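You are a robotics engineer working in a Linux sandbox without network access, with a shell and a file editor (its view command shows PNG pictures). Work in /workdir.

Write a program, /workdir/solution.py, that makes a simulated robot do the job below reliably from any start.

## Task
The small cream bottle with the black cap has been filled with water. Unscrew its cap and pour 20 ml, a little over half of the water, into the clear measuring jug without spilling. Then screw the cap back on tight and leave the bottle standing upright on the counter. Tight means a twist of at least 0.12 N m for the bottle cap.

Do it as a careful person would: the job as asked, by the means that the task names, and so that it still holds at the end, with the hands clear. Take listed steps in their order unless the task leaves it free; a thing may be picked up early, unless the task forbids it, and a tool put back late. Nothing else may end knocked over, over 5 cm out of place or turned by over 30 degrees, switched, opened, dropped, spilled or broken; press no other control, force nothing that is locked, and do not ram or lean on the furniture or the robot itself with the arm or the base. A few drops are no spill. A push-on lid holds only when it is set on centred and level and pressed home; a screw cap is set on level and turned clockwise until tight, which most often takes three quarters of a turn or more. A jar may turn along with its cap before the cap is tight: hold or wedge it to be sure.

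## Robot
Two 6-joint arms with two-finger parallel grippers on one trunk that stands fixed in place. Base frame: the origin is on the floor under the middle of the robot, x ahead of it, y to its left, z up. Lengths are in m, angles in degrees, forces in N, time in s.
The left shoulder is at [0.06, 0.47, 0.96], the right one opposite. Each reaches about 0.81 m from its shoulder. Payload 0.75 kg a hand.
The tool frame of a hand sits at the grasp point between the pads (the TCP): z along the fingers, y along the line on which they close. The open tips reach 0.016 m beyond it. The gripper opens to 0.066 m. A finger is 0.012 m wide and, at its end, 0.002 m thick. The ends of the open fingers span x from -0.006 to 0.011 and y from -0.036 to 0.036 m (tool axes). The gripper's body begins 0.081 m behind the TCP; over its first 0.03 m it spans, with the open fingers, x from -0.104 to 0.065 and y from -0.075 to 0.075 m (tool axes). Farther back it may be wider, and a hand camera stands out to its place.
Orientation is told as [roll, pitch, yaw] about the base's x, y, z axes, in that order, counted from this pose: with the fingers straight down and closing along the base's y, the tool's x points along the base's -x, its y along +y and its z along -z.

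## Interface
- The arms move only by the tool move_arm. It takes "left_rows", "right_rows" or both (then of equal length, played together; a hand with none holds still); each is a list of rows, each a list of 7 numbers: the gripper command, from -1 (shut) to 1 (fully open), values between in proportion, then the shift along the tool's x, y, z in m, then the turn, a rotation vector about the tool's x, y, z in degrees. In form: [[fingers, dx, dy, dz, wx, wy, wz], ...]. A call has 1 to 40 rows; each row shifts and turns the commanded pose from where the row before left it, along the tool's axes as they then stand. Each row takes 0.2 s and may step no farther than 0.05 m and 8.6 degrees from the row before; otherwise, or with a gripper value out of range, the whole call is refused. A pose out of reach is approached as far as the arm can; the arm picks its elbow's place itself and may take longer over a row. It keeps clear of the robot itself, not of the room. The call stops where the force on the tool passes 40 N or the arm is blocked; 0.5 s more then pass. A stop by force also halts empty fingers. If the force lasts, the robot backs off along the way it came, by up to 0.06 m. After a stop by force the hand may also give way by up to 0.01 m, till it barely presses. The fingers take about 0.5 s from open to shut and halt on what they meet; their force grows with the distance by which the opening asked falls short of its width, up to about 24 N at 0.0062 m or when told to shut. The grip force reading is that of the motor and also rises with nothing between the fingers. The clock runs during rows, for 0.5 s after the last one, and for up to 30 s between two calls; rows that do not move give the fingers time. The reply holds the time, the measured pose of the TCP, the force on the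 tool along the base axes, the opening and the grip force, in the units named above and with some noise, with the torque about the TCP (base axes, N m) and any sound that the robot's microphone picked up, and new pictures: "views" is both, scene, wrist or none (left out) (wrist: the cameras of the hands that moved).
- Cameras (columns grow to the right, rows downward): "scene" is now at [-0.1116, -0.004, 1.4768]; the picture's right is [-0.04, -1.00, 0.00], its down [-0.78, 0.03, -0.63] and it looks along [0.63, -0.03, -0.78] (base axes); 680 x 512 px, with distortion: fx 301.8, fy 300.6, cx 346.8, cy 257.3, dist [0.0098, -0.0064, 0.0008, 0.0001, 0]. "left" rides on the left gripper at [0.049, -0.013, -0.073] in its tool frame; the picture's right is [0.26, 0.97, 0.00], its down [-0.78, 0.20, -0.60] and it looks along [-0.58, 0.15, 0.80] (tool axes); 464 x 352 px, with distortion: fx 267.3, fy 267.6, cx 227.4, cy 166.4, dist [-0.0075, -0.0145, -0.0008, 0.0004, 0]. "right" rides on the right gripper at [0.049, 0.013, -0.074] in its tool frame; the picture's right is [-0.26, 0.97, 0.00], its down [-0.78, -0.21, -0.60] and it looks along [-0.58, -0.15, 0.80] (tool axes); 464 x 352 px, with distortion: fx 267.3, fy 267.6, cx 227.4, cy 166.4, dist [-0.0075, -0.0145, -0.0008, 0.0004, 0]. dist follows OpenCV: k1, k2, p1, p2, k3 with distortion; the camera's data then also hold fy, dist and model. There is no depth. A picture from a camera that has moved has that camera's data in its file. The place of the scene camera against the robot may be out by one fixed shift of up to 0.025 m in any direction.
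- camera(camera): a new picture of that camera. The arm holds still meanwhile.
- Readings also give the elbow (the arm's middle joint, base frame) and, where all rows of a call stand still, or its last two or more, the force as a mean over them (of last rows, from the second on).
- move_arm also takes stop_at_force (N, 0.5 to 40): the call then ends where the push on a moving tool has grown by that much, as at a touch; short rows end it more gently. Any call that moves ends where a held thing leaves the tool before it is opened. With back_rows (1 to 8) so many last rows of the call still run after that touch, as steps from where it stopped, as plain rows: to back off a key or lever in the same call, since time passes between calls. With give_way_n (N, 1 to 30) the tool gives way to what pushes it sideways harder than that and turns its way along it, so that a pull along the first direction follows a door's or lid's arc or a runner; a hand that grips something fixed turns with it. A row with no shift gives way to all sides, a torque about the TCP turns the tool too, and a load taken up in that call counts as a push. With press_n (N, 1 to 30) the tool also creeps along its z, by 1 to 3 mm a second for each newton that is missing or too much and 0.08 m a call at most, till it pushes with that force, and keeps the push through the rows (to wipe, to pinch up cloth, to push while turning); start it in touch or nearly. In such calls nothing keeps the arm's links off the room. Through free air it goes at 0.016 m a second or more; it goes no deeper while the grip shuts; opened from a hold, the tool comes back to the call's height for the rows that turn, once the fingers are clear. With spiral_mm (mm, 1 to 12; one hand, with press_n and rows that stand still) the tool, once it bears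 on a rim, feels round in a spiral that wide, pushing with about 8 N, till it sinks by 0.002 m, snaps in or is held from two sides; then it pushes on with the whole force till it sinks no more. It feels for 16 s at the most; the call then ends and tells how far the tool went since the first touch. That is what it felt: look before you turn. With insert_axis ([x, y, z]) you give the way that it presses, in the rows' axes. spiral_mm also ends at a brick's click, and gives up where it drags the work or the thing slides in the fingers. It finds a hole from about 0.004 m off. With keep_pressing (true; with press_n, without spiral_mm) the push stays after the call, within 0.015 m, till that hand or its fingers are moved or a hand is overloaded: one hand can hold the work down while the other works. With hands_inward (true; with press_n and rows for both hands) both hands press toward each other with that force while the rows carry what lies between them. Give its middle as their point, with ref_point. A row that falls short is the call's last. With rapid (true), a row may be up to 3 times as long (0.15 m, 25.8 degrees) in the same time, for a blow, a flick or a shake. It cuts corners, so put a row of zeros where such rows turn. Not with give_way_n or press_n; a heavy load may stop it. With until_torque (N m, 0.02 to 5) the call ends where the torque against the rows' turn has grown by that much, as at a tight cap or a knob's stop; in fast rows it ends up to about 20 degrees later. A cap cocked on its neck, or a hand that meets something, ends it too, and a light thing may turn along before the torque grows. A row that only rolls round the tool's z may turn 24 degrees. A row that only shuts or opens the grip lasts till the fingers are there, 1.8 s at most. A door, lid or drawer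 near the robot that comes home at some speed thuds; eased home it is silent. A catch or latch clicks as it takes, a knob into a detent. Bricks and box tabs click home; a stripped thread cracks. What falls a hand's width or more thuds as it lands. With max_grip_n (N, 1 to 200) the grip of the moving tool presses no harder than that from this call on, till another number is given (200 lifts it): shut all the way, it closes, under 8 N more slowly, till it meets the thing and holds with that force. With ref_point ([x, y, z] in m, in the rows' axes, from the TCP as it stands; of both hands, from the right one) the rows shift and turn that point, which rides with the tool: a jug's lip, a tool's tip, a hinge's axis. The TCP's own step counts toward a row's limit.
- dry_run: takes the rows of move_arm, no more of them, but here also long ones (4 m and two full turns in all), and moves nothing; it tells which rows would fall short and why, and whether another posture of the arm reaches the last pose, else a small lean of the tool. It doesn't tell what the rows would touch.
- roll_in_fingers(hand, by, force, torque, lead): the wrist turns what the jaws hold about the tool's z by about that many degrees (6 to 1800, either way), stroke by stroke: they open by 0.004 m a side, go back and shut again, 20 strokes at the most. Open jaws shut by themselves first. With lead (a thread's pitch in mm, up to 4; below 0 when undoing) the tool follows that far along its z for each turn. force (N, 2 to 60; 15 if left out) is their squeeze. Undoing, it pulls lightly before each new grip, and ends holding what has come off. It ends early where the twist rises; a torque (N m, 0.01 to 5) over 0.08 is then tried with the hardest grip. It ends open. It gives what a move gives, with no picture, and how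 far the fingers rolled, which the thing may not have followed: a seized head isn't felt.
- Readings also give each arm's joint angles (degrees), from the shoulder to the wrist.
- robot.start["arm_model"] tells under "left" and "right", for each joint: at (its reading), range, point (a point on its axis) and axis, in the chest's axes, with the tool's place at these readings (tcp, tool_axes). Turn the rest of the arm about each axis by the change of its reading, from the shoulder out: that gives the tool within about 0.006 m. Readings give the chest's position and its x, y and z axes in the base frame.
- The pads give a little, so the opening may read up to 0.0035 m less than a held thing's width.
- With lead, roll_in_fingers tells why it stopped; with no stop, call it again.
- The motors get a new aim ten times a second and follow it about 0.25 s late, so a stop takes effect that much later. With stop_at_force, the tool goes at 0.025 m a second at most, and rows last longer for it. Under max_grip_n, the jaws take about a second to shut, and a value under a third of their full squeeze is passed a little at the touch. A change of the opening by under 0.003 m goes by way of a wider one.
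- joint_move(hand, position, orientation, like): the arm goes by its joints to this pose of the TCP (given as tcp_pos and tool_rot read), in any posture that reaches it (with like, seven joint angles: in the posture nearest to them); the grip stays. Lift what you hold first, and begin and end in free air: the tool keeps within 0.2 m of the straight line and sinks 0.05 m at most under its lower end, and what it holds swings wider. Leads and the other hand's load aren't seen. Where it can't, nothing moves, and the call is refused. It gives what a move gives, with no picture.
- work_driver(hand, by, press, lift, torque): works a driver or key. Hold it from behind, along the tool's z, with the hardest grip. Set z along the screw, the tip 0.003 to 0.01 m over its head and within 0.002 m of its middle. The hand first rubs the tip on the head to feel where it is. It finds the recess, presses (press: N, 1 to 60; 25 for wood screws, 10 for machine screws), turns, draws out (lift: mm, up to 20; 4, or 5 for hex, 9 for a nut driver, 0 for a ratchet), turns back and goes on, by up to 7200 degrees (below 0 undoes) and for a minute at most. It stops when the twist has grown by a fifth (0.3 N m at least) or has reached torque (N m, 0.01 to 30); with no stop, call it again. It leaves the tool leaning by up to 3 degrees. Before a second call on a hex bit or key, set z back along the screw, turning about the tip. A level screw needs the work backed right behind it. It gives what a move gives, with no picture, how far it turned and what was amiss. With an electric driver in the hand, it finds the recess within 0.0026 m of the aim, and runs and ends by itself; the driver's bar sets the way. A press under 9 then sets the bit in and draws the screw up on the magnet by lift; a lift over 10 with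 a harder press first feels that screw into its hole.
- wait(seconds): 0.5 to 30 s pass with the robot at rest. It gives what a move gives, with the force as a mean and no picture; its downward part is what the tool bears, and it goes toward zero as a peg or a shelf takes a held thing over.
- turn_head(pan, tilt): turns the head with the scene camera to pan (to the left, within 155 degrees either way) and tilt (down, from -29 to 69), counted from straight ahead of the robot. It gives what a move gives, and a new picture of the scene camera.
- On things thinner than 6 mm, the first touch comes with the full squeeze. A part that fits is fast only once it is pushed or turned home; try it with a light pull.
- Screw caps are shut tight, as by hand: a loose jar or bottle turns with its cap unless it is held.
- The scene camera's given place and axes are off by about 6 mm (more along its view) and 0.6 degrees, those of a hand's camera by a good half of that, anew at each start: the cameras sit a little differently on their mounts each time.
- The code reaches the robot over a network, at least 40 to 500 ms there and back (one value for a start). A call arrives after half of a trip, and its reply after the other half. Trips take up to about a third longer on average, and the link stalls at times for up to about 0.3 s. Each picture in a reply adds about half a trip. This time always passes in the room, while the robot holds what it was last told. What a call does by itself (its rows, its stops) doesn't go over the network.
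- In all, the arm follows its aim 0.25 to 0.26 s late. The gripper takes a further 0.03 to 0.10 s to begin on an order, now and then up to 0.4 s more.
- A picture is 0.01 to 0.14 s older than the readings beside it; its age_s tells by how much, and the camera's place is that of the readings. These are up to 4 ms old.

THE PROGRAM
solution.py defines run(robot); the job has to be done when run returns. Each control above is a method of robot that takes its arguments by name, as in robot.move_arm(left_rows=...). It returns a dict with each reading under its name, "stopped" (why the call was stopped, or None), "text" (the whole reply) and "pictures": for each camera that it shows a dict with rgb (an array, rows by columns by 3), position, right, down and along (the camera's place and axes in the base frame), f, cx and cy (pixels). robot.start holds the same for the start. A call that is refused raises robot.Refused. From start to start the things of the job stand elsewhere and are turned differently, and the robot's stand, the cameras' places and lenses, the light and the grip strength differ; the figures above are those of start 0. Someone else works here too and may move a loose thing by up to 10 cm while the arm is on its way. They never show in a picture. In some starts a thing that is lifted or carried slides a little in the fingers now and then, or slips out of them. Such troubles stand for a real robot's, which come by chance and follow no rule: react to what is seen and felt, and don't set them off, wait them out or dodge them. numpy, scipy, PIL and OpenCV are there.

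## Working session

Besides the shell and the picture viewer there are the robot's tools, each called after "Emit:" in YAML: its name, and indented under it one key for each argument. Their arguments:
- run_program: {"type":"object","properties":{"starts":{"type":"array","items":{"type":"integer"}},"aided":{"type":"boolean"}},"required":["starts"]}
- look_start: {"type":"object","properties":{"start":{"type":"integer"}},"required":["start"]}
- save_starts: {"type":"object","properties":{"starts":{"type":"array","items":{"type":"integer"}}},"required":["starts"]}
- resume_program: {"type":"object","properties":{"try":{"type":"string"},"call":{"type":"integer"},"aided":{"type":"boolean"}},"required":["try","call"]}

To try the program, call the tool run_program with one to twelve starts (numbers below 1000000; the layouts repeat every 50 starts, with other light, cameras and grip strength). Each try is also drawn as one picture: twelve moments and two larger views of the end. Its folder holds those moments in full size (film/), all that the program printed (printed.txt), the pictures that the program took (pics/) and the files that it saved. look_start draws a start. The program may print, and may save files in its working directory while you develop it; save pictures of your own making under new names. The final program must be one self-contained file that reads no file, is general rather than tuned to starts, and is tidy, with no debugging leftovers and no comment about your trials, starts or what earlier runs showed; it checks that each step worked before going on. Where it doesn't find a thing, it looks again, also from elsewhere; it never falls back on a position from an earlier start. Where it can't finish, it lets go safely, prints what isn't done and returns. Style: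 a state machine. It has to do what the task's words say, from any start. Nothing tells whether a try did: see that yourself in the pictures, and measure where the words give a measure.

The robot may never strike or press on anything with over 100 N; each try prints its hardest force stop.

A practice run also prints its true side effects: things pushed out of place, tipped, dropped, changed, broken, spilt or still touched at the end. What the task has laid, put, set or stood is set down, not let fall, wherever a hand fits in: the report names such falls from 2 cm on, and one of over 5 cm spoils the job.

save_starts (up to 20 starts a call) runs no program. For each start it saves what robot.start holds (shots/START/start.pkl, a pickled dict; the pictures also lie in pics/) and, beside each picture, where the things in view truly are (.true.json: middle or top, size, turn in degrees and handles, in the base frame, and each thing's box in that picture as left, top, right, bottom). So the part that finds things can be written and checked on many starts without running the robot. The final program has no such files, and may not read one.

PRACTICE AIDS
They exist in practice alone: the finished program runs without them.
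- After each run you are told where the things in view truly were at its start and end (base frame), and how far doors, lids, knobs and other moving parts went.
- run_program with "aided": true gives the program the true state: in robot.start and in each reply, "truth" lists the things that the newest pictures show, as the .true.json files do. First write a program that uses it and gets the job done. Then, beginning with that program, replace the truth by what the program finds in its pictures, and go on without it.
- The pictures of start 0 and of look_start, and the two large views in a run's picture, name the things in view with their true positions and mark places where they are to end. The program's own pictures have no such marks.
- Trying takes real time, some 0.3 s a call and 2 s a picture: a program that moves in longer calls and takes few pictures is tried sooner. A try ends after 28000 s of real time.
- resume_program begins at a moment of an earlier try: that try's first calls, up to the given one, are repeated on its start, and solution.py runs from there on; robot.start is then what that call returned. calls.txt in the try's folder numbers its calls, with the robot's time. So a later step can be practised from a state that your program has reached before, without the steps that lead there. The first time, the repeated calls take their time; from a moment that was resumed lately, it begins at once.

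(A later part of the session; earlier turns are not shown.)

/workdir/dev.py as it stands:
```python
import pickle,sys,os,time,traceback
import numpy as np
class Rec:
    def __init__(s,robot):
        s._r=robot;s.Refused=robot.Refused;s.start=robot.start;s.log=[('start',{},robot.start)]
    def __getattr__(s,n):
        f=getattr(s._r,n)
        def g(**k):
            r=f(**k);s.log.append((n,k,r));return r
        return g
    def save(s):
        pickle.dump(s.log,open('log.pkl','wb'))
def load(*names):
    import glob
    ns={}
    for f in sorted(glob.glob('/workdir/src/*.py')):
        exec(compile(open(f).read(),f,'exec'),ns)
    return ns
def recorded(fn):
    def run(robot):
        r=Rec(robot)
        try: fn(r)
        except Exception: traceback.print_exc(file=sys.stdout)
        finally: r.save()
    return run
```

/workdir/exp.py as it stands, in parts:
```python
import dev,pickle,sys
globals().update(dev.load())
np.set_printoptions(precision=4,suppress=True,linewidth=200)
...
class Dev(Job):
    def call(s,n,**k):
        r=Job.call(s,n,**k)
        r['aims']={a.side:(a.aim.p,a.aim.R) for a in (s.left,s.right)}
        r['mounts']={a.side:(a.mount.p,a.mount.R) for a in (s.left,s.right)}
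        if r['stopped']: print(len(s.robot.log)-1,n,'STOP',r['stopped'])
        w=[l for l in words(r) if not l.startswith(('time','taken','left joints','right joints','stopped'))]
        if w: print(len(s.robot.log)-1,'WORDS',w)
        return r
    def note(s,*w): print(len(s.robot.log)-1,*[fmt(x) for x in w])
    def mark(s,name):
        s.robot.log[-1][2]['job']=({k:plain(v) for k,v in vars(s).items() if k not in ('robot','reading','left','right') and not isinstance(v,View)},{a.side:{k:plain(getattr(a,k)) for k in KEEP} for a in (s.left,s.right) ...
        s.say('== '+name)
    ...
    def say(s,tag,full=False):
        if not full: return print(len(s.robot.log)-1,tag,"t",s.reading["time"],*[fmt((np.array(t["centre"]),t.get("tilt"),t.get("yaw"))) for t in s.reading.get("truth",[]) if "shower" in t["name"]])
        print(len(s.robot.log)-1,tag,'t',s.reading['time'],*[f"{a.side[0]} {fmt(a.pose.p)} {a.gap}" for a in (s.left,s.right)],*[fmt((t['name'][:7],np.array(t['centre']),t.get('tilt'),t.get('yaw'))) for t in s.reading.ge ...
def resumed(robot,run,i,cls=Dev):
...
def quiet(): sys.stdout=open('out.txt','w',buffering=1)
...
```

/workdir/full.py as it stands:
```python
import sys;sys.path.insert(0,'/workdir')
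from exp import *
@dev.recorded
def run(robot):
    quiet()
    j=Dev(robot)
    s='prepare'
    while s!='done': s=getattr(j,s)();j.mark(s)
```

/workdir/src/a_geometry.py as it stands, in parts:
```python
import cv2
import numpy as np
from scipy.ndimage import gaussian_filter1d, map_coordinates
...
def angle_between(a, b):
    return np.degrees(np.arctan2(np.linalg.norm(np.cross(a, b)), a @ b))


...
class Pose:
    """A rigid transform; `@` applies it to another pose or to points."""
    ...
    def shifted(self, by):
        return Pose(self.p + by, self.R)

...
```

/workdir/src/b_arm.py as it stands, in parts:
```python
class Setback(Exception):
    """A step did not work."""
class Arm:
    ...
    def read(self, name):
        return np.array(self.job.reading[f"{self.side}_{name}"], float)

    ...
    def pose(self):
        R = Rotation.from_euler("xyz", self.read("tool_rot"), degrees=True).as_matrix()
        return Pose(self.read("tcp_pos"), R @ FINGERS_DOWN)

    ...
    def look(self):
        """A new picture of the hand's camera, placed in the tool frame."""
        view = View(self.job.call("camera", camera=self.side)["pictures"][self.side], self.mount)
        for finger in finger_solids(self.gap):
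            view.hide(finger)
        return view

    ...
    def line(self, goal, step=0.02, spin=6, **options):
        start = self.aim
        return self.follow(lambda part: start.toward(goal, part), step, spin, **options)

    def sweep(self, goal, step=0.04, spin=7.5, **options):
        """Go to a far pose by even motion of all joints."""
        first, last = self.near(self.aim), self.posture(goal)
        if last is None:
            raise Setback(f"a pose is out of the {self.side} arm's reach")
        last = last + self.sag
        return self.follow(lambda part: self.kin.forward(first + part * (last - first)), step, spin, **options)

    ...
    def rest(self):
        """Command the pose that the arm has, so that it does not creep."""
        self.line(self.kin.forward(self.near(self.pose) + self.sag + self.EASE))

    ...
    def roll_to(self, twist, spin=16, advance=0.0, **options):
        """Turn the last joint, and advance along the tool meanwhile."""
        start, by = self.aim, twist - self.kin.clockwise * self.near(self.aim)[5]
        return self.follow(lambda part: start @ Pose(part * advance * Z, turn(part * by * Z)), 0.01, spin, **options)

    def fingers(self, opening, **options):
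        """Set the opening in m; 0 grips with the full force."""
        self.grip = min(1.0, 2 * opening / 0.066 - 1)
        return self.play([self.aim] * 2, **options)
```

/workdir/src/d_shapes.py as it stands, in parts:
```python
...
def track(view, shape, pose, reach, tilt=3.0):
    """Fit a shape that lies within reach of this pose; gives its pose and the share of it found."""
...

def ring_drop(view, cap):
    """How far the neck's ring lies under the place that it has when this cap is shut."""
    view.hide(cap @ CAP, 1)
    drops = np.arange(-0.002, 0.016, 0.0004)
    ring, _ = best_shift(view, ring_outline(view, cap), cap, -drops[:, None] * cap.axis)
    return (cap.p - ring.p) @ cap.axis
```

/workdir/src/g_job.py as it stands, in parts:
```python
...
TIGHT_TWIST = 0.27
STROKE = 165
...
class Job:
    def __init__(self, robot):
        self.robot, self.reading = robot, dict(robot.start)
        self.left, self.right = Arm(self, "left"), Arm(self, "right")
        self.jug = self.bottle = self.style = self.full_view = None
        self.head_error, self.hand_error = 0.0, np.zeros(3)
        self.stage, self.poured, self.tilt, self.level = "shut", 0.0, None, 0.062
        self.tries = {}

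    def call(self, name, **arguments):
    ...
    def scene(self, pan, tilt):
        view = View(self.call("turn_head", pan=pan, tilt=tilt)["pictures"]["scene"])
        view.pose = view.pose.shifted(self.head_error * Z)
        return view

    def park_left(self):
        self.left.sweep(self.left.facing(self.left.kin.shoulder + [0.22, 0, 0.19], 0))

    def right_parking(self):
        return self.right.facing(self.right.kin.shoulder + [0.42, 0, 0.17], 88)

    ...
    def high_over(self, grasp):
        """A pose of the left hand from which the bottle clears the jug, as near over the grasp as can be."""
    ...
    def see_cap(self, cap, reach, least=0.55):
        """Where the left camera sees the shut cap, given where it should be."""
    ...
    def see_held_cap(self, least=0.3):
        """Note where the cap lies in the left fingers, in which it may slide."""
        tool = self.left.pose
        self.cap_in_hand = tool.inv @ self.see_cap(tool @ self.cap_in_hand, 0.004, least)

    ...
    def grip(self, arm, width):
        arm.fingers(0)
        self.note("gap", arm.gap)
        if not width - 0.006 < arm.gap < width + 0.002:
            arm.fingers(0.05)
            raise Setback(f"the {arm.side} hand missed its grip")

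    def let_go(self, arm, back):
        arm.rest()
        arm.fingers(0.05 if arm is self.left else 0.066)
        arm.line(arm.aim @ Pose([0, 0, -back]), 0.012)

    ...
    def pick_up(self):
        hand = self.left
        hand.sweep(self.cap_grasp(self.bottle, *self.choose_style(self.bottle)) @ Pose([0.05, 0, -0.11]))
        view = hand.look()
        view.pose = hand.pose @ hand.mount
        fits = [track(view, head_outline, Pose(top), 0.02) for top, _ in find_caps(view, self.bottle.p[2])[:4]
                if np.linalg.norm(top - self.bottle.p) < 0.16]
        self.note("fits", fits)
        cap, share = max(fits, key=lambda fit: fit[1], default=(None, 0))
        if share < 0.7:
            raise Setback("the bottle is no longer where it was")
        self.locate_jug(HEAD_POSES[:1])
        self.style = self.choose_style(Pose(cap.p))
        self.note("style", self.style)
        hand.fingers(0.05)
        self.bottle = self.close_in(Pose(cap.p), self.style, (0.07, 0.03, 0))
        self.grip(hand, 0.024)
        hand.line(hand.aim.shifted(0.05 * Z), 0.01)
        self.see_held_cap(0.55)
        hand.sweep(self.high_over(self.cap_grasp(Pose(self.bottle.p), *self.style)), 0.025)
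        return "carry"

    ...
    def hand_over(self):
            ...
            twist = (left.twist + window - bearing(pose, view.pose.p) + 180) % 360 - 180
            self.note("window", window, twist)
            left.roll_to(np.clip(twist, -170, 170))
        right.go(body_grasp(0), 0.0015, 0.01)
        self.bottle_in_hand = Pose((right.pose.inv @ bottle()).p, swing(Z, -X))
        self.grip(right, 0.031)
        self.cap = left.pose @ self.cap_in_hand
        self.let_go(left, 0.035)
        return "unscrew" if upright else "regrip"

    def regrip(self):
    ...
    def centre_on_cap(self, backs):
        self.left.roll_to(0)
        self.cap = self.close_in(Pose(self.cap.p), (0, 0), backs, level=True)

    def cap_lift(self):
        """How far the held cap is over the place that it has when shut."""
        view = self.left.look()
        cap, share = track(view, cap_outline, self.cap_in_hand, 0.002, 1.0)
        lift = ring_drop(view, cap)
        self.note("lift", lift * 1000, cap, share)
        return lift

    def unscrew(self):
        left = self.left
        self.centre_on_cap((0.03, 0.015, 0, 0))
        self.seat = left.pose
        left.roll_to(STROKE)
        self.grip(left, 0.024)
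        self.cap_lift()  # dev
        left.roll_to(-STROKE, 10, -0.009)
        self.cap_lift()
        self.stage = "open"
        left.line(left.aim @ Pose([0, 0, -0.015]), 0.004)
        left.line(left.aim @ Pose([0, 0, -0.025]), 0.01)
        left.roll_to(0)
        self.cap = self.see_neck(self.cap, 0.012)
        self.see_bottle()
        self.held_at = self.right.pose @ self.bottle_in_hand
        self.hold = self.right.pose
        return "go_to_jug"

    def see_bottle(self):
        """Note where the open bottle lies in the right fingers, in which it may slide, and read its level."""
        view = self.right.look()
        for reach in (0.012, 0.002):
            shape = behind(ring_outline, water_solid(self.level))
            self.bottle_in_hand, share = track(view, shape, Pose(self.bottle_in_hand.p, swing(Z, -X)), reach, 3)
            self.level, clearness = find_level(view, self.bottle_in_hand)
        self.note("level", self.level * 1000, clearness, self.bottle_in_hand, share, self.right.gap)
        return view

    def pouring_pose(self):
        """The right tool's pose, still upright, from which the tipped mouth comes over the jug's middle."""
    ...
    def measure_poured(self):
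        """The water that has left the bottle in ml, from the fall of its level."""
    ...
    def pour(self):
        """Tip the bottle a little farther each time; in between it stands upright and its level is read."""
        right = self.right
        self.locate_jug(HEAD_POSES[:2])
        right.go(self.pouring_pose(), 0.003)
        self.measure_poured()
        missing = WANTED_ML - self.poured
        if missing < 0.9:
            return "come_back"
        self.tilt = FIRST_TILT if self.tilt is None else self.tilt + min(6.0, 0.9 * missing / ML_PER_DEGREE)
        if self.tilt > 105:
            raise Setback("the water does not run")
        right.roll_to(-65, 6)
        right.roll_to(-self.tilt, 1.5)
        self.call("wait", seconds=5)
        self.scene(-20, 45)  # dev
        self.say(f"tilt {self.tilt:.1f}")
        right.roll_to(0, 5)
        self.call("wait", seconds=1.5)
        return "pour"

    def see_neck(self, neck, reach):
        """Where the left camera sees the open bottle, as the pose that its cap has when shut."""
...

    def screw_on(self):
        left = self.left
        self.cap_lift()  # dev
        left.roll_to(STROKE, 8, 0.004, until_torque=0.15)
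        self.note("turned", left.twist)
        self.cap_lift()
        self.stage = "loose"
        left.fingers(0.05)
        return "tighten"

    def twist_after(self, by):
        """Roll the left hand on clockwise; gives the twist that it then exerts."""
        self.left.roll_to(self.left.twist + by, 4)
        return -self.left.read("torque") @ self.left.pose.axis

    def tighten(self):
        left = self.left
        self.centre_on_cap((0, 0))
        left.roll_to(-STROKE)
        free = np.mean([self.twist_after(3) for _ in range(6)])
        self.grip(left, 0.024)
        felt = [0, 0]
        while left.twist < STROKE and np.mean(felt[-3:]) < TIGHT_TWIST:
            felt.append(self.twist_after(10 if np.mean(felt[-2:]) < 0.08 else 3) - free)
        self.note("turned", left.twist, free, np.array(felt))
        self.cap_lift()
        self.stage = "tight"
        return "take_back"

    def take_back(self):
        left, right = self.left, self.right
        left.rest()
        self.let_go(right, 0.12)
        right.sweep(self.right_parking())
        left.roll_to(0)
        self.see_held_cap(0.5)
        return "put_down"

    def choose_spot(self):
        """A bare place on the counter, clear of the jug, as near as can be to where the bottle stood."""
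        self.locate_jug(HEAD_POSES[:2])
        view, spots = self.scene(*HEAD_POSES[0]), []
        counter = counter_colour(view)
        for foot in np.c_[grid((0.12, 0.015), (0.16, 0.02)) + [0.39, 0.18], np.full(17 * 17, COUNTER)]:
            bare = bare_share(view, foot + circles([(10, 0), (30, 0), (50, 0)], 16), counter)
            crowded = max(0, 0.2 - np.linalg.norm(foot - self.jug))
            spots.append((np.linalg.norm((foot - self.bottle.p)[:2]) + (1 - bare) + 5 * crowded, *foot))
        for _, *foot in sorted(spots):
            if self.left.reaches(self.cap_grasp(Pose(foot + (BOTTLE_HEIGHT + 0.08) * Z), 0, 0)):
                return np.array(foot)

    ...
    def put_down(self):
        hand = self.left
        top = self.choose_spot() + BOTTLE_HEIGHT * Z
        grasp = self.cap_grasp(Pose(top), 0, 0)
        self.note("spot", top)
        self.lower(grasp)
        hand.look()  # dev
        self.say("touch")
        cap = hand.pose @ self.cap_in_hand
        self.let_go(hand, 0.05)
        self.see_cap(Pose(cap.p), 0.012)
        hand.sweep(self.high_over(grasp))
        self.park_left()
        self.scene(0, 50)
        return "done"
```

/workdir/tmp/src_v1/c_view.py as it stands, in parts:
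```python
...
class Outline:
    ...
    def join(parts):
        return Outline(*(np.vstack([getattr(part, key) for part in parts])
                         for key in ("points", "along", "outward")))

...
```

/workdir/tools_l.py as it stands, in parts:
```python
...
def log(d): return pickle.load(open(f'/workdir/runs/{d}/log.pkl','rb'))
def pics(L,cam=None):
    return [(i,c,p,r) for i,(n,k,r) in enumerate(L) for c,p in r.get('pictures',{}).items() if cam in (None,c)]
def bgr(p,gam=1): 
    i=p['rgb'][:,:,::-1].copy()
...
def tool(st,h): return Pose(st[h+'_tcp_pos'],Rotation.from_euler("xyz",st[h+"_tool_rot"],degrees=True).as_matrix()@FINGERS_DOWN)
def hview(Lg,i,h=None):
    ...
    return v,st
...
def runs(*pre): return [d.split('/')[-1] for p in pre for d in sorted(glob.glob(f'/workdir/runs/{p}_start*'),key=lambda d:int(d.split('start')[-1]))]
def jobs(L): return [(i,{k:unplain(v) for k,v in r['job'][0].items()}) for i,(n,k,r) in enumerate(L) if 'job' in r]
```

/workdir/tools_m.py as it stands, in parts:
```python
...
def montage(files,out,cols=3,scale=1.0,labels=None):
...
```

View /workdir/tmp/a.png

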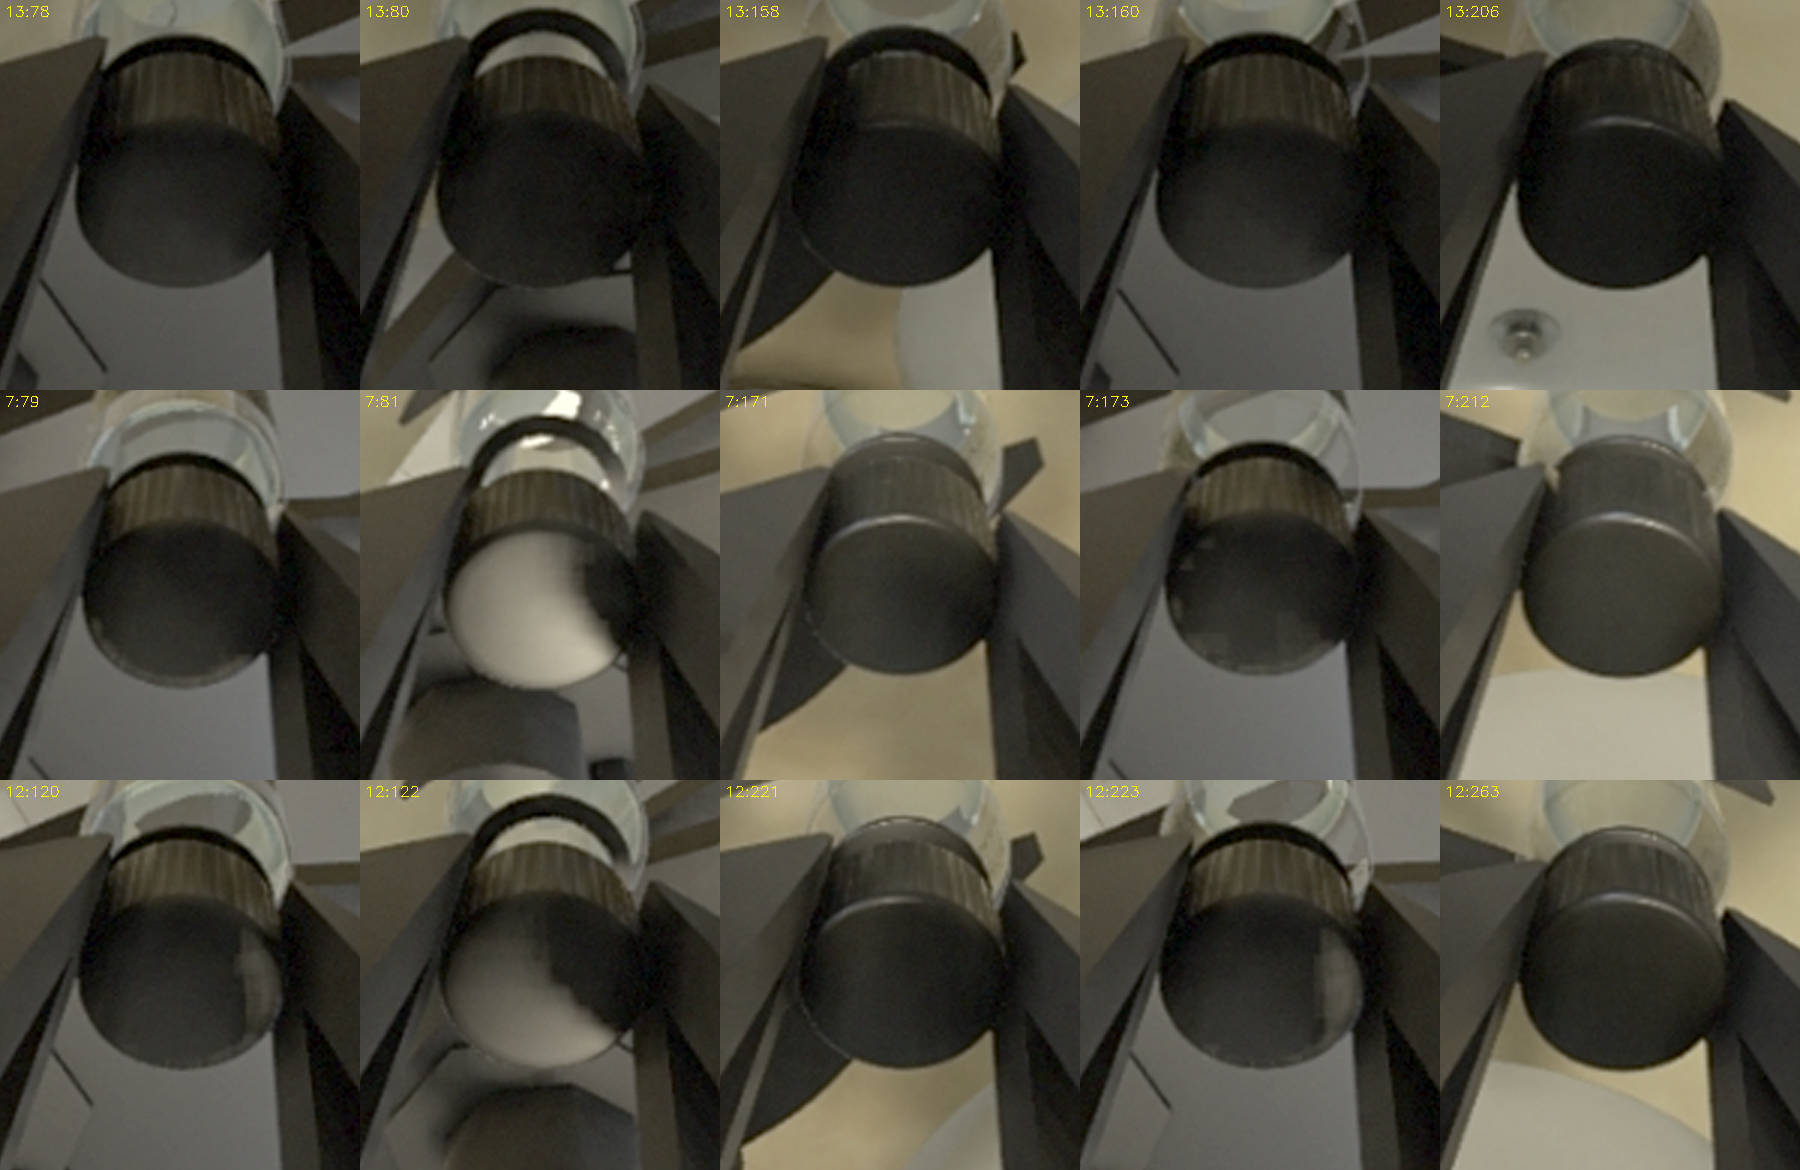

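```bash
cd /workdir && cat > tmp/cl.py <<'EOF'
from tools_l import *
for d in runs('021'):
    L=log(d);ids=[int(l.split()[0]) for l in open(f'runs/{d}/out.txt') if ' lift ' in l]
    o=[]
    for n,i in enumerate(ids):
        v,st=hview(L,i,'left')
        if n<2: 
            k=max(int(l.split()[0]) for l in open(f'runs/{d}/out.txt') if ' cap ' in l and int(l.split()[0])<i)
            v0,_=hview(L,k,'left');c,_=track(v0,head_outline,Pose([0,0,.001],FINGERS_DOWN),.006)
        else: c=[j for k,j in jobs(L) if k<=i+2][-1]['cap_in_hand']
        o.append(round(ring_drop(v,c)*1000,1))
    print(d,o)
EOF
./py tmp/cl.py
```

```text
021_start3 [np.float64(-1.6), np.float64(11.6), np.float64(5.6), np.float64(3.6), np.float64(-1.6)]
021_start7 [np.float64(-2.0), np.float64(10.0), np.float64(4.0), np.float64(2.8), np.float64(3.6)]
021_start12 [np.float64(0.0), np.float64(6.0), np.float64(3.2), np.float64(3.2), np.float64(6.0)]
021_start13 [np.float64(-2.0), np.float64(0.4), np.float64(5.2), np.float64(2.8), np.float64(0.0)]
```

```bash
cd /workdir && python - <<'EOF'
import re
def sub(f,a,b):
    s=open(f).read();assert s.count(a)==1,(f,a,s.count(a));open(f,'w').write(s.replace(a,b))
def cut(f,a,b,new=''):
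    s=open(f).read();i=s.index(a);k=s.index(b,i) if b else len(s);open(f,'w').write(s[:i]+new+s[k:])
cut('src/d_shapes.py','\n\ndef ring_drop',None)
G='src/g_job.py'
cut(G,'    def cap_lift(self):','    def see_bottle(self):','''    def unscrew(self):
        left = self.left
        self.centre_on_cap((0.03, 0.015, 0, 0))
        self.seat = left.pose
        left.roll_to(STROKE)
        self.grip(left, 0.024)
        left.roll_to(-STROKE, 10, -0.009)
        left.line(left.aim @ Pose([0, 0, -0.015]), 0.004)
        left.roll_to(0)
        try:
            self.see_neck(self.cap, 0.008)
        except Setback:
            left.go(self.seat)
            raise
        self.stage = "open"
        left.line(left.aim @ Pose([0, 0, -0.025]), 0.01)
        self.see_bottle()
        self.hold, self.held_at = self.right.pose, self.right.pose @ self.bottle_in_hand
        return "pour" if self.pour_over else "go_to_jug"

''')
sub(G,'''"pour" if self.pour_over else "go_to_jug"''','''"set_cap_on" if self.pour_done else "go_to_jug"''')
cut(G,'    def screw_on(self):','    def choose_spot(self):','''    def screw_on(self):
        """The first, free part of the turn; a twist this early means that the cap sits askew."""
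        left = self.left
        left.roll_to(STROKE, 8, 0.004, until_torque=0.15)
        self.note("turned", left.twist)
        if left.twist < STROKE - 20:
            left.roll_to(-30, 10, -0.006)
            raise Setback("the cap jams on the neck")
        self.stage = "loose"
        left.fingers(0.05)
        return "tighten"

    def twist_after(self, by):
        """Roll the left hand on clockwise; gives the twist that it then exerts."""
        self.left.roll_to(self.left.twist + by, 4)
        return -self.left.read("torque") @ self.left.pose.axis

    def tighten(self):
        left = self.left
        self.centre_on_cap((0, 0))
        left.roll_to(-STROKE)
        free = np.mean([self.twist_after(3) for _ in range(6)])
        self.grip(left, 0.024)
        felt = [0, 0]
        while left.twist < STROKE and np.mean(felt[-3:]) < TIGHT_TWIST and felt[-1] < TIGHT_TWIST + 0.07:
            lately = np.mean(felt[-2:])
            felt.append(self.twist_after(10 if lately < 0.08 else 3 if lately < 0.15 else 2) - free)
        self.note("turned", left.twist, free, np.array(felt))
        if left.twist >= STROKE and np.mean(felt[-8:]) < 0.16:
            self.stage = "shut"
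            raise Setback("the cap does not take the thread")
        self.stage = "tight"
        return "take_back"

    def take_back(self):
        left, right = self.left, self.right
        if not left.holds:
            self.centre_on_cap((0.03, 0.015, 0))
            self.grip(left, 0.024)
        left.rest()
        self.let_go(right, 0.12)
        right.sweep(self.right_parking())
        left.roll_to(0)
        self.see_held_cap(0.5)
        return "put_down"

''')
sub(G,'''        if missing < 0.9:
''','''        if missing < 0.9:
            self.pour_done = True
''')
sub(G,'''        self.tries = {}
''','''        self.pour_done, self.standing, self.tries = False, True, Counter()
''')
sub(G,'''        self.grip(hand, 0.024)
        hand.line(hand.aim.shifted(0.05 * Z), 0.01)
''','''        self.grip(hand, 0.024)
        self.standing = False
        hand.line(hand.aim.shifted(0.05 * Z), 0.01)
''')
sub(G,'''        return "unscrew" if upright else "regrip"
''','''        return "regrip" if not upright else "unscrew" if self.stage == "shut" else "tighten"
''')
sub(G,'''        self.see_cap(Pose(cap.p), 0.012)
        hand.sweep(self.high_over(grasp))
        self.park_left()
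        self.scene(0, 50)
        return "done"
''','''        self.see_cap(Pose(cap.p), 0.012)
        self.standing = True
        hand.sweep(self.high_over(grasp))
        self.park_left()
        self.scene(0, 50)  # dev
        return "done"

    def recover(self):
        """Clear the hands that hold nothing, and choose how to go on from what the others hold."""
        left, right = self.left, self.right
        self.call("wait", seconds=1)
        self.scene(0, 50)  # dev
        self.say(f"recover {left.holds} {right.holds}")
        if right.holds and self.stage == "open":
            right.roll_to(0, 5)
            left.line(left.aim @ Pose([0, 0, -0.03]), 0.01)
            ways = ["go_to_jug"] * (not self.pour_done) + ["come_back"] if left.holds else []
        elif right.holds:
            self.let_go(left, 0.035)
            onward = {"shut": ["regrip" if self.style[0] else "unscrew"], "loose": ["tighten"], "tight": []}
            ways = onward[self.stage] + ["take_back"]
        else:
            if np.linalg.norm(right.pose.p - self.right_parking().p) > 0.05:
                self.let_go(right, 0.08)
                right.sweep(self.right_parking())
            if left.holds:
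                ways = ["carry"] * (self.stage != "tight") + ["put_down"]
            else:
                self.let_go(left, 0.03)
                left.sweep(self.high_over(left.pose) if left.pose.p[2] < 1.05 else left.pose)
                self.park_left()
                ways = ["survey"]
        for way in ways:
            self.tries[way] += 1
            if self.tries[way] <= 4:
                return way
        return "done"

    def unfinished(self):
        return [what for what, done in (("pouring 20 ml", self.pour_done),
                                        ("screwing the cap on tight", self.stage == "tight"),
                                        ("standing the bottle on the counter", self.standing)) if not done]


def run(robot):
    job, state, setbacks = Job(robot), "prepare", 0
    while state != "done" and setbacks < 30:
        try:
            state = getattr(job, state)()
        except Setback as setback:
            print(f"Setback in {state}: {setback}.")
            state, setbacks = "recover", setbacks + 1
        job.mark(state)
    print("Not done: " + ", ".join(job.unfinished()) + "." if job.unfinished() else f"Done; poured {job.poured:.1f} ml.")
''')
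sub('src/a_geometry.py','import cv2\n','from collections import Counter\n\nimport cv2\n')
open('full.py','w').write('''import sys;sys.path.insert(0,'/workdir')
import exp,dev
@dev.recorded
def run(robot):
    exp.quiet()
    exp.NS['Job']=exp.Dev
    exp.NS['run'](robot)
''')
sub('exp.py','globals().update(dev.load())','NS=dev.load();globals().update(NS)')
open('tmp/sum.py','w').write('''from tools_l import *
import re
for d in runs(*sys.argv[1:]):
    T=open(f'runs/{d}/out.txt').read().split('\\n');o=[]
    for l in T:
        w=l.split()
        if not w: continue
        if w[0] in('Setback','Done;','Not') or 'Error' in l or 'STOP' in l or 'WORDS' in l: o.append('\\n    '+l[:170])
        elif len(w)>2 and w[1]=='poured' and abs(float(w[2]))>1.5: o.append(f'{float(w[2]):.1f}')
        elif len(w)>2 and w[1]=='turned' and len(w)>3: o.append(f'tw{float(w[2]):.0f}/{w[-1][:4]}')
        elif len(w)>2 and w[1]=='down': o.append('dz'+w[4].strip(']'))
        elif len(w)>2 and w[1]=='recover': o.append('\\n    '+l[:120])
    print(d,' '.join(o))
''')
EOF
cp full.py solution.py
```

```text
(no output)
```

Emit:
run_program:
  starts: [15,16,17,18,19,20,21,22,23,24,25,26]
  aided: true

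```text
start 15: the program ran to its end; ended at 448 s after 243 calls; force stops 0; side effects: none; picture: runs/022_start15/film.png
truly, at the start (base frame, m): shower gel bottle middle [0.356, 0.245, 0.845], turned 132.0 degrees; measuring jug middle [0.364, -0.169, 0.872], turned 165.0 degrees; bottle cap middle [0.356, 0.245, 0.886], turned 132.0 degrees
truly, at the end (base frame, m): shower gel bottle middle [0.366, 0.242, 0.845], turned 154.0 degrees; measuring jug middle [0.364, -0.169, 0.872], turned 165.0 degrees; bottle cap middle [0.366, 0.242, 0.886], turned 37.0 degrees; cleaning cloth middle [0.686, -0.295, 0.818]; round tray middle [0.692, -0.295, 0.815], turned -90.0 degrees
truly, parts that move: towel ring turns from 0 (shut) to 100 (open) degrees: 0 at the start, 0 to 0 on the way, 0 at the end

start 16: the program ran to its end; ended at 442 s after 261 calls; force stops 0; side effects: none; picture: runs/022_start16/film.png
truly, at the start (base frame, m): shower gel bottle middle [0.285, 0.218, 0.845], turned 21.0 degrees; measuring jug middle [0.357, -0.165, 0.872], turned -119.0 degrees; bottle cap middle [0.285, 0.218, 0.886], turned 21.0 degrees
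truly, at the end (base frame, m): shower gel bottle middle [0.29, 0.211, 0.845], turned 120.0 degrees; measuring jug middle [0.357, -0.165, 0.872], turned -119.0 degrees; bottle cap middle [0.29, 0.211, 0.886], turned 5.0 degrees; cleaning cloth middle [0.636, -0.195, 0.818]
truly, parts that move: towel ring turns from 0 (shut) to 100 (open) degrees: 0 at the start, 0 to 0 on the way, 0 at the end

start 17: the program ran to its end; ended at 409 s after 234 calls; force stops 0; side effects: none; picture: runs/022_start17/film.png
truly, at the start (base frame, m): shower gel bottle middle [0.296, 0.31, 0.845], turned 57.0 degrees; measuring jug middle [0.381, -0.052, 0.872], turned 72.0 degrees; bottle cap middle [0.296, 0.31, 0.886], turned 57.0 degrees
truly, at the end (base frame, m): shower gel bottle middle [0.309, 0.31, 0.845], turned 125.0 degrees; measuring jug middle [0.381, -0.052, 0.872], turned 72.0 degrees; bottle cap middle [0.309, 0.31, 0.886], turned 20.0 degrees

start 18: the program ran to its end; ended at 507 s after 244 calls; force stops 0; side effects: none; picture: runs/022_start18/film.png
truly, at the start (base frame, m): shower gel bottle middle [0.427, 0.289, 0.845], turned -13.0 degrees; measuring jug middle [0.487, -0.128, 0.872], turned 112.0 degrees; bottle cap middle [0.427, 0.289, 0.886], turned -13.0 degrees
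truly, at the end (base frame, m): shower gel bottle middle [0.417, 0.274, 0.845], turned 133.0 degrees; measuring jug middle [0.487, -0.128, 0.872], turned 112.0 degrees; bottle cap middle [0.417, 0.274, 0.886], turned 26.0 degrees

start 19: the program ran to its end; ended at 445 s after 272 calls; force stops 0; side effects: none; picture: runs/022_start19/film.png
truly, at the start (base frame, m): shower gel bottle middle [0.347, 0.208, 0.845], turned -92.0 degrees; measuring jug middle [0.326, -0.124, 0.872], turned 175.0 degrees; bottle cap middle [0.347, 0.208, 0.886], turned -92.0 degrees
truly, at the end (base frame, m): shower gel bottle middle [0.343, 0.193, 0.845], turned 115.0 degrees; measuring jug middle [0.326, -0.124, 0.872], turned 175.0 degrees; bottle cap middle [0.343, 0.193, 0.886], turned 8.0 degrees

start 20: the program ran to its end; ended at 520 s after 293 calls; force stops 0; side effects: none; picture: runs/022_start20/film.png
truly, at the start (base frame, m): shower gel bottle middle [0.469, 0.08, 0.845], turned 76.0 degrees; measuring jug middle [0.401, -0.169, 0.872], turned 8.0 degrees; bottle cap middle [0.469, 0.08, 0.886], turned 76.0 degrees
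truly, at the end (base frame, m): shower gel bottle middle [0.454, 0.095, 0.845], turned 141.0 degrees; measuring jug middle [0.401, -0.169, 0.872], turned 8.0 degrees; cleaning cloth middle [0.736, -0.296, 0.818]; round tray middle [0.742, -0.295, 0.815], turned -90.0 degrees
truly, parts that move: towel ring turns from 0 (shut) to 100 (open) degrees: 0 at the start, 0 to 0 on the way, 0 at the end

start 21: the program ran to its end; ended at 574 s after 322 calls; force stops 0; side effects: none; picture: runs/022_start21/film.png
truly, at the start (base frame, m): shower gel bottle middle [0.379, 0.187, 0.845], turned 35.0 degrees; measuring jug middle [0.313, -0.146, 0.872], turned 42.0 degrees; bottle cap middle [0.379, 0.187, 0.886], turned 35.0 degrees
truly, at the end (base frame, m): shower gel bottle middle [0.376, 0.175, 0.845], turned 148.0 degrees; measuring jug middle [0.313, -0.146, 0.872], turned 42.0 degrees; bottle cap middle [0.376, 0.175, 0.886], turned 43.0 degrees; cleaning cloth middle [0.636, -0.245, 0.818]; round tray middle [0.642, -0.245, 0.815], turned -90.0 degrees
truly, parts that move: towel ring turns from 0 (shut) to 100 (open) degrees: 0 at the start, 0 to 0 on the way, 0 at the end

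start 22: the program ran to its end; ended at 406 s after 249 calls; force stops 0; side effects: none; picture: runs/022_start22/film.png
truly, at the start (base frame, m): shower gel bottle middle [0.297, 0.176, 0.845], turned 54.0 degrees; measuring jug middle [0.389, 0.007, 0.872], turned -72.0 degrees; bottle cap middle [0.297, 0.176, 0.886], turned 54.0 degrees
truly, at the end (base frame, m): shower gel bottle middle [0.282, 0.196, 0.845], turned 110.0 degrees; measuring jug middle [0.389, 0.007, 0.872], turned -72.0 degrees; bottle cap middle [0.282, 0.196, 0.886], turned 4.0 degrees; cleaning cloth middle [0.686, -0.245, 0.818]

start 23: the program ran to its end; ended at 467 s after 270 calls; force stops 0; side effects: none; picture: runs/022_start23/film.png
truly, at the start (base frame, m): shower gel bottle middle [0.357, 0.128, 0.845], turned -37.0 degrees; measuring jug middle [0.535, -0.054, 0.872], turned -167.0 degrees; bottle cap middle [0.357, 0.128, 0.886], turned -37.0 degrees
truly, at the end (base frame, m): shower gel bottle middle [0.355, 0.124, 0.845], turned 130.0 degrees; measuring jug middle [0.535, -0.054, 0.872], turned -167.0 degrees; cleaning cloth middle [0.736, -0.295, 0.818]; bottle cap middle [0.355, 0.124, 0.886], turned 24.0 degrees; round tray middle [0.742, -0.295, 0.815], turned -90.0 degrees

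start 24: the program ran to its end; ended at 540 s after 286 calls; force stops 0; side effects: none; picture: runs/022_start24/film.png
truly, at the start (base frame, m): shower gel bottle middle [0.469, 0.065, 0.845], turned 16.0 degrees; measuring jug middle [0.403, -0.134, 0.872], turned 115.0 degrees; bottle cap middle [0.469, 0.065, 0.886], turned 16.0 degrees
truly, at the end (base frame, m): shower gel bottle middle [0.458, 0.111, 0.845], turned 106.0 degrees; measuring jug middle [0.403, -0.134, 0.872], turned 115.0 degrees
truly, parts that move: basin stopper slides from 0 (shut) to 13 (open) mm: 13 at the start, 13 to 13 on the way, 13 at the end

start 25: the program ran to its end; ended at 451 s after 254 calls; force stops 0; side effects: none; picture: runs/022_start25/film.png
truly, at the start (base frame, m): shower gel bottle middle [0.513, 0.19, 0.845], turned 85.0 degrees; measuring jug middle [0.421, -0.003, 0.872], turned 28.0 degrees; bottle cap middle [0.513, 0.19, 0.886], turned 85.0 degrees
truly, at the end (base frame, m): shower gel bottle middle [0.501, 0.202, 0.845], turned 121.0 degrees; measuring jug middle [0.421, -0.003, 0.872], turned 28.0 degrees; bottle cap middle [0.501, 0.202, 0.886], turned 14.0 degrees
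truly, parts that move: basin stopper slides from 0 (shut) to 13 (open) mm: 13 at the start, 13 to 13 on the way, 13 at the end

start 26: the program ran to its end; ended at 410 s after 250 calls; force stops 0; side effects: none; picture: runs/022_start26/film.png
truly, at the start (base frame, m): shower gel bottle middle [0.318, 0.28, 0.845], turned -17.0 degrees; measuring jug middle [0.407, -0.216, 0.872], turned -61.0 degrees; bottle cap middle [0.318, 0.28, 0.886], turned -17.0 degrees
truly, at the end (base frame, m): shower gel bottle middle [0.315, 0.28, 0.845], turned 145.0 degrees; measuring jug middle [0.407, -0.216, 0.872], turned -61.0 degrees; bottle cap middle [0.315, 0.28, 0.886], turned 40.0 degrees; cleaning cloth middle [0.686, -0.245, 0.818]; round tray middle [0.692, -0.245, 0.815], turned -90.0 degrees
```

```bash
cd /workdir && ./py tmp/sum.py 022
```

```text
022_start15 15.6 23.3 tw-43/0.30 dz-1.8 
    Done; poured 23.3 ml.
022_start16 9.9 18.1 22.0 tw-44/0.32 dz-1.2 
    Done; poured 22.0 ml.
022_start17 10.5 19.8 tw-38/0.31 dz-2.4 
    Done; poured 19.8 ml.
022_start18 7.7 19.1 tw-41/0.33 dz-2.3 
    Done; poured 19.1 ml.
022_start19 1.9 9.9 20.5 tw-42/0.37 dz-1.7 
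    Done; poured 20.5 ml.
022_start20 6.3 20.1 tw-40/0.34 dz-2.100 
    Done; poured 20.1 ml.
022_start21 10.5 18.4 18.8 19.0 21.5 
    Setback in set_cap_on: the bottle's neck is not where it should be. 
    185 recover True True t 362.2 ([0.282 0.183 1.059] 5 -179) tw-43/0.31 dz-3.3 
    Done; poured 21.5 ml.
022_start22 3.2 12.7 19.1 tw-43/0.26 dz-1.9 
    Done; poured 19.1 ml.
022_start23 7.7 17.7 17.9 21.9 tw-38/0.28 dz-2.6 
    Done; poured 21.9 ml.
022_start24 2.9 12.9 20.3 tw-42/0.32 dz2.9 
    Done; poured 20.3 ml.
022_start25 3.8 14.6 17.7 21.0 tw-40/0.32 dz-0.700 
    Done; poured 21.0 ml.
022_start26 8.0 19.4 tw-44/0.42 dz-2.1 
    Done; poured 19.4 ml.
```

```bash
cd /workdir && cat > tmp/pt.py <<'EOF'
from tools_l import *
for d in runs(*sys.argv[1:]):
    L=log(d);o=[];lv=None
    for l in open(f'runs/{d}/out.txt'):
        w=l.replace('[',' ').replace(']',' ').replace('(',' ').replace(')',' ').split()
        if len(w)<3: continue
        if w[1]=='tilt':
            st=state(L,int(w[0]));T=tool(st,'right');o.append(f"| {w[2]} r{angle_between(-T.R[:,0],Z):.1f} T{w[8] if len(w)>8 else ''}")
        if w[1]=='level': lv=f'{w[2]}({float(w[9]):.2f})'
        if w[1]=='poured': o.append(f'{lv} {float(w[2]):.1f}')
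    print(d[9:],' '.join(o),'back',lv)
EOF
./py tmp/pt.py 021 022; sed -n '/== set_cap_on/,/== screw_on/p' runs/022_start21/out.txt | head -30
```

```text
3 60.3(-0.02) 0.0 | 79.0 r78.5 T80 51.9(-0.10) 6.1 | 85.0 r84.6 T86 30.5(-0.05) 19.0 | 85.5 r85.8 T87 30.3(-0.05) 19.1 back 30.9(-0.08)
7 59.5(0.01) -0.1 | 79.0 r78.9 T72 59.3(0.01) 0.0 | 85.0 r84.5 T78 50.7(0.05) 5.3 | 91.0 r90.5 T84 36.3(0.03) 14.7 | 93.9 r93.7 T87 27.9(0.02) 20.0 back 28.3(0.01)
12 59.5(0.02) 0.1 | 79.0 r78.9 T76 57.3(0.02) 1.4 | 85.0 r84.8 T81 46.9(-0.01) 8.4 | 91.0 r91.3 T88 26.1(-0.01) 21.5 back 25.9(-0.01)
13 60.5(-0.02) 0.0 | 79.0 r79.3 T82 44.5(-0.06) 10.5 | 84.2 r84.1 T87 29.5(-0.06) 20.0 back 27.5(-0.04)
15 60.3(-0.04) 0.0 | 79.0 r78.9 T86 36.5(-0.09) 15.6 | 81.4 r81.8 T89 24.3(-0.09) 23.3 23.3(-0.08) 23.3 back 23.3(-0.08)
16 59.7(0.00) -0.6 | 79.0 r78.7 T82 42.5(-0.03) 9.9 | 84.5 r84.0 T88 29.7(-0.04) 18.1 | 85.5 r84.8 T89 25.5(0.00) 22.0 23.3(0.03) 22.0 back 23.3(0.03)
17 61.5(-0.02) 0.0 | 79.0 r78.1 T82 44.3(0.01) 10.5 | 84.2 r83.6 T87 29.7(0.00) 19.8 29.1(0.01) 19.8 back 29.1(0.01)
18 60.9(-0.01) 0.0 | 79.0 r78.4 T74 60.5(-0.00) 0.4 | 85.0 r84.4 T80 48.5(0.01) 7.7 | 91.0 r90.4 T86 30.5(0.01) 19.1 30.7(0.01) 19.1 back 30.7(0.01)
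19 62.1(-0.03) 0.0 | 79.0 r78.8 T76 59.1(-0.03) 1.9 | 85.0 r84.9 T82 45.5(0.02) 9.9 | 90.5 r90.6 T88 28.9(0.02) 20.5 27.9(0.04) 20.5 back 27.9(0.04)
20 60.5(-0.03) 0.0 | 79.0 r78.3 T81 50.7(-0.05) 6.3 | 85.0 r84.5 T87 28.9(-0.05) 20.1 28.3(-0.04) 20.1 back 28.3(-0.04)
21 61.5(-0.04) 0.1 | 79.0 r78.7 T82 44.5(-0.01) 10.5 | 84.2 r84.0 T87 31.9(-0.01) 18.4 | 85.1 r84.1 T87 31.1(-0.00) 18.8 | 85.7 r84.8 T88 30.9(-0.01) 19.0 | 86.3 r85.4 T88 26.9(-0.01) 21.5 27.1(-0.02) 21.5 back 27.1(-0.02)
22 60.9(-0.01) -0.4 | 79.0 r79.3 T78 55.3(-0.00) 3.2 | 85.0 r84.7 T83 39.9(0.02) 12.7 | 89.0 r88.9 T87 29.7(0.02) 19.1 29.7(0.02) 19.1 back 29.7(0.02)
23 61.1(0.01) 0.0 | 79.0 r78.6 T80 47.7(0.07) 7.7 | 85.0 r84.2 T85 31.7(0.08) 17.7 | 86.2 r85.4 T87 31.5(0.08) 17.9 | 87.4 r86.7 T88 25.1(0.08) 21.9 24.9(0.08) 21.9 back 24.9(0.08)
24 60.7(-0.01) 0.1 | 79.0 r78.8 T78 56.5(-0.04) 2.9 | 85.0 r84.9 T84 41.5(-0.09) 12.9 | 88.9 r88.7 T88 29.9(-0.09) 20.3 28.3(-0.07) 20.3 back 28.3(-0.07)
25 61.3(-0.02) 0.0 | 79.0 r78.8 T78 55.5(-0.03) 3.8 | 85.0 r84.8 T83 38.5(-0.04) 14.6 | 88.0 r88.0 T87 33.5(-0.03) 17.7 | 89.2 r89.4 T88 28.3(-0.03) 21.0 27.3(-0.02) 21.0 back 27.3(-0.02)
26 60.3(0.00) 0.1 | 79.0 r78.1 T80 48.3(-0.03) 8.0 | 85.0 r84.2 T87 30.1(-0.02) 19.4 27.1(0.01) 19.4 back 27.1(0.01)
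151 == set_cap_on t 322.9 ([0.280 0.184 1.077] 4 -179)
155 own [-1.683 0.470 2.250][0.003 0.011 -1.000] 0.7288
155 neck [0.1 -0.4 -45.8][0.009 -0.008 1.000] 0.775
159 own [-0.482 0.235 0.882][0.011 0.018 -1.000] 0.5714
159 neck [0.0 -0.2 -31.1][0.009 -0.019 1.000] 0.7931
163 own [-1.350 0.497 2.013][0.016 0.016 -1.000] 0.7719
163 neck [-1.1 0.7 -18.5][0.014 -0.024 1.000] 0.8039
169 own [-1.345 0.468 2.043][0.020 0.014 -1.000] 0.8103
169 neck [-0.2 0.0 -18.4][0.018 -0.022 1.000] 0.8298
179 neck [-0.5 0.6 -13.5][0.023 -0.028 0.999] 0.8444
183 neck [-0.0 -1.3 3.1][0.015 -0.012 1.000] 0
Setback in set_cap_on: the bottle's neck is not where it should be.
183 == recover t 359.1 ([0.282 0.183 1.059] 5 -179)
185 recover True True t 362.2 ([0.282 0.183 1.059] 5 -179)
187 == come_back t 365.9 ([0.281 0.184 1.063] 3 -179)
189 level 27.1 0.798 [-49.5 0.1 -5.8][-1.000 0.011 -0.021] 0.89 0.026
194 == set_cap_on t 375.6 ([0.281 0.187 1.079] 4 -179)
202 own [-1.349 0.397 2.003][0.021 0.011 -1.000] 0.6897
202 neck [-0.2 3.2 -43.4][0.026 -0.031 0.999] 0.759
211 own [-1.263 0.401 1.937][0.024 0.011 -1.000] 0.7586
211 neck [-0.3 -0.6 -29.9][0.017 -0.018 1.000] 0.807
221 own [-1.208 0.395 1.914][0.026 0.008 -1.000] 0.7719
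221 neck [-1.1 0.1 -18.4][0.033 -0.027 0.999] 0.78
224 own [-1.202 0.363 1.907][0.027 0.005 -1.000] 0.7544
224 neck [-0.7 0.8 -17.7][0.036 -0.025 0.999] 0.8163
229 neck [0.6 -0.5 -11.1][0.027 -0.019 0.999] 0.9697
233 neck [0.228 -0.185 -2.298][0.032 -0.026 0.999] 1
233 == screw_on t 420.6 ([0.284 0.185 1.076] 5 -180)
```

```bash
cd /workdir && grep "== pour" runs/022_start17/out.txt; cat > solution.py <<'EOF'
import sys;sys.path.insert(0,'/workdir')
from exp import *
@dev.recorded
def run(robot):
    quiet()
    j=resumed(robot,'022_start17',int([l for l in open('/workdir/runs/022_start17/out.txt') if '== pour' in l][0].split()[0]))
    r=j.right;r.go(j.pouring_pose(),.003);j.measure_poured()
    for t in np.arange(75,88.1,.6):
        r.roll_to(-65,6);r.roll_to(-t,1.5);j.call('wait',seconds=4);tw=r.twist;r.roll_to(0,5);j.call('wait',seconds=1.5)
        j.measure_poured();print('RES',round(t,1),tw,round(j.poured,1))
EOF
```

```text
92 == pour t 155.4 ([0.429 0.013 1.080] 4 134)
103 == pour t 186.7 ([0.409 -0.105 1.055] 3 126)
112 == pour t 213.0 ([0.407 -0.105 1.052] 4 121)
```

Emit:
resume_program:
  try: "022_start17"
  call: 92
  aided: true

```text
start 17: the program ran to its end; ended at 605 s after 136 calls; force stops 0; side effects: gel is still touched; gel/cap is still touched; picture: runs/023_start17/film.png
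truly, at the start (base frame, m): shower gel bottle middle [0.296, 0.31, 0.845], turned 57.0 degrees; measuring jug middle [0.381, -0.052, 0.872], turned 72.0 degrees; bottle cap middle [0.296, 0.31, 0.886], turned 57.0 degrees
truly, at the end (base frame, m): shower gel bottle middle [0.411, -0.107, 1.041], turned 120.0 degrees; measuring jug middle [0.381, -0.052, 0.872], turned 72.0 degrees; bottle cap middle [0.253, 0.385, 1.158], turned -21.0 degrees; cleaning cloth middle [0.686, -0.195, 0.818]; round tray middle [0.692, -0.195, 0.815], turned -90.0 degrees
```

```bash
cd /workdir && ls -d runs/023*; grep -E "RES|Err|line" runs/023*/out.txt | tr '\n' ';'
```

```text
runs/023_start17
RES 75.0 -75.0 3.9;RES 75.6 -75.3 4.2;RES 76.2 -75.5 5.3;RES 76.8 -76.4 6.3;RES 77.4 -76.7 6.3;RES 78.0 -77.7 7.9;RES 78.6 -78.0 8.0;RES 79.2 -78.6 9.6;RES 79.8 -79.2 9.5;RES 80.4 -79.6 9.6;RES 81.0 -80.4 14.6;RES 81.6 -80.8 14.6;RES 82.2 -81.7 14.7;RES 82.8 -82.5 15.1;RES 83.4 -82.8 18.9;RES 84.0 -83.5 18.8;RES 84.6 -84.0 18.8;RES 85.2 -84.6 19.0;RES 85.8 -84.3 19.1;RES 86.4 -85.4 20.7;RES 87.0 -85.8 20.5;RES 87.6 -86.7 21.4;
```

```bash
cd /workdir && cat > solution.py <<'EOF'
import sys;sys.path.insert(0,'/workdir')
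from exp import *
@dev.recorded
def run(robot):
    quiet()
    j=resumed(robot,'022_start17',92)
    r=j.right;r.go(j.pouring_pose(),.003);j.measure_poured()
    for t in (78.5,83.5):
        r.roll_to(-65,6);r.roll_to(-t,1.5)
        for k in range(12):
            r.look();print('T',j.reading['time'],r.twist,r.read('ft_force'),r.read('torque'))
            if k>5: j.call('wait',seconds=1.5)
        tw=r.twist;r.roll_to(0,5);j.call('wait',seconds=1.5)
        j.measure_poured();print('RES',round(t,1),tw,round(j.poured,1))
EOF
```

```text
(no output)
```

Emit:
resume_program:
  try: "022_start17"
  call: 92
  aided: true

```text
start 17: the program ran to its end; ended at 224 s after 50 calls; force stops 0; side effects: gel is still touched; gel/cap is still touched; picture: runs/024_start17/film.png
truly, at the start (base frame, m): shower gel bottle middle [0.296, 0.31, 0.845], turned 57.0 degrees; measuring jug middle [0.381, -0.052, 0.872], turned 72.0 degrees; bottle cap middle [0.296, 0.31, 0.886], turned 57.0 degrees
truly, at the end (base frame, m): shower gel bottle middle [0.412, -0.104, 1.055], turned 126.0 degrees; measuring jug middle [0.381, -0.052, 0.872], turned 72.0 degrees; bottle cap middle [0.253, 0.384, 1.157], turned -21.0 degrees; cleaning cloth middle [0.686, -0.195, 0.818]; round tray middle [0.692, -0.195, 0.815], turned -90.0 degrees
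```

```bash
cd /workdir && grep -E "RES|Err|line" runs/024*/out.txt | tr '\n' ';'; cat > tmp/x.py <<'EOF'
from tools_l import *
L=log('024_start17');P=[x for x in pics(L,'right') if x[0]>92][1:]
P=P[:12:2]+P[13:25:2]
montage([bgr(p,.7)[40:352,60:420] for i,c,p,r in P],'tmp/a.png',6,.9,[f"{i} {r['time']}" for i,c,p,r in P])
EOF
./py tmp/x.py
```

```text
RES 78.5 -78.2 8.7;RES 83.5 -82.8 16.3;Traceback (most recent call last):
  File "<string>", line 1, in <module>
    import sys;sys.path.insert(0,'/workdir');exec(compile(open('tmp/x.py').read(),'tmp/x.py','exec'))
                                             ~~~~^^^^^^^^^^^^^^^^^^^^^^^^^^^^^^^^^^^^^^^^^^^^^^^^^^^^
  File "tmp/x.py", line 4, in <module>
    montage([bgr(p,.7)[40:352,60:420] for i,c,p,r in P],'tmp/a.png',6,.9,[f"{i} {r['time']}" for i,c,p,r in P])
                                                                                 ~^^^^^^^^
KeyError: 'time'
```

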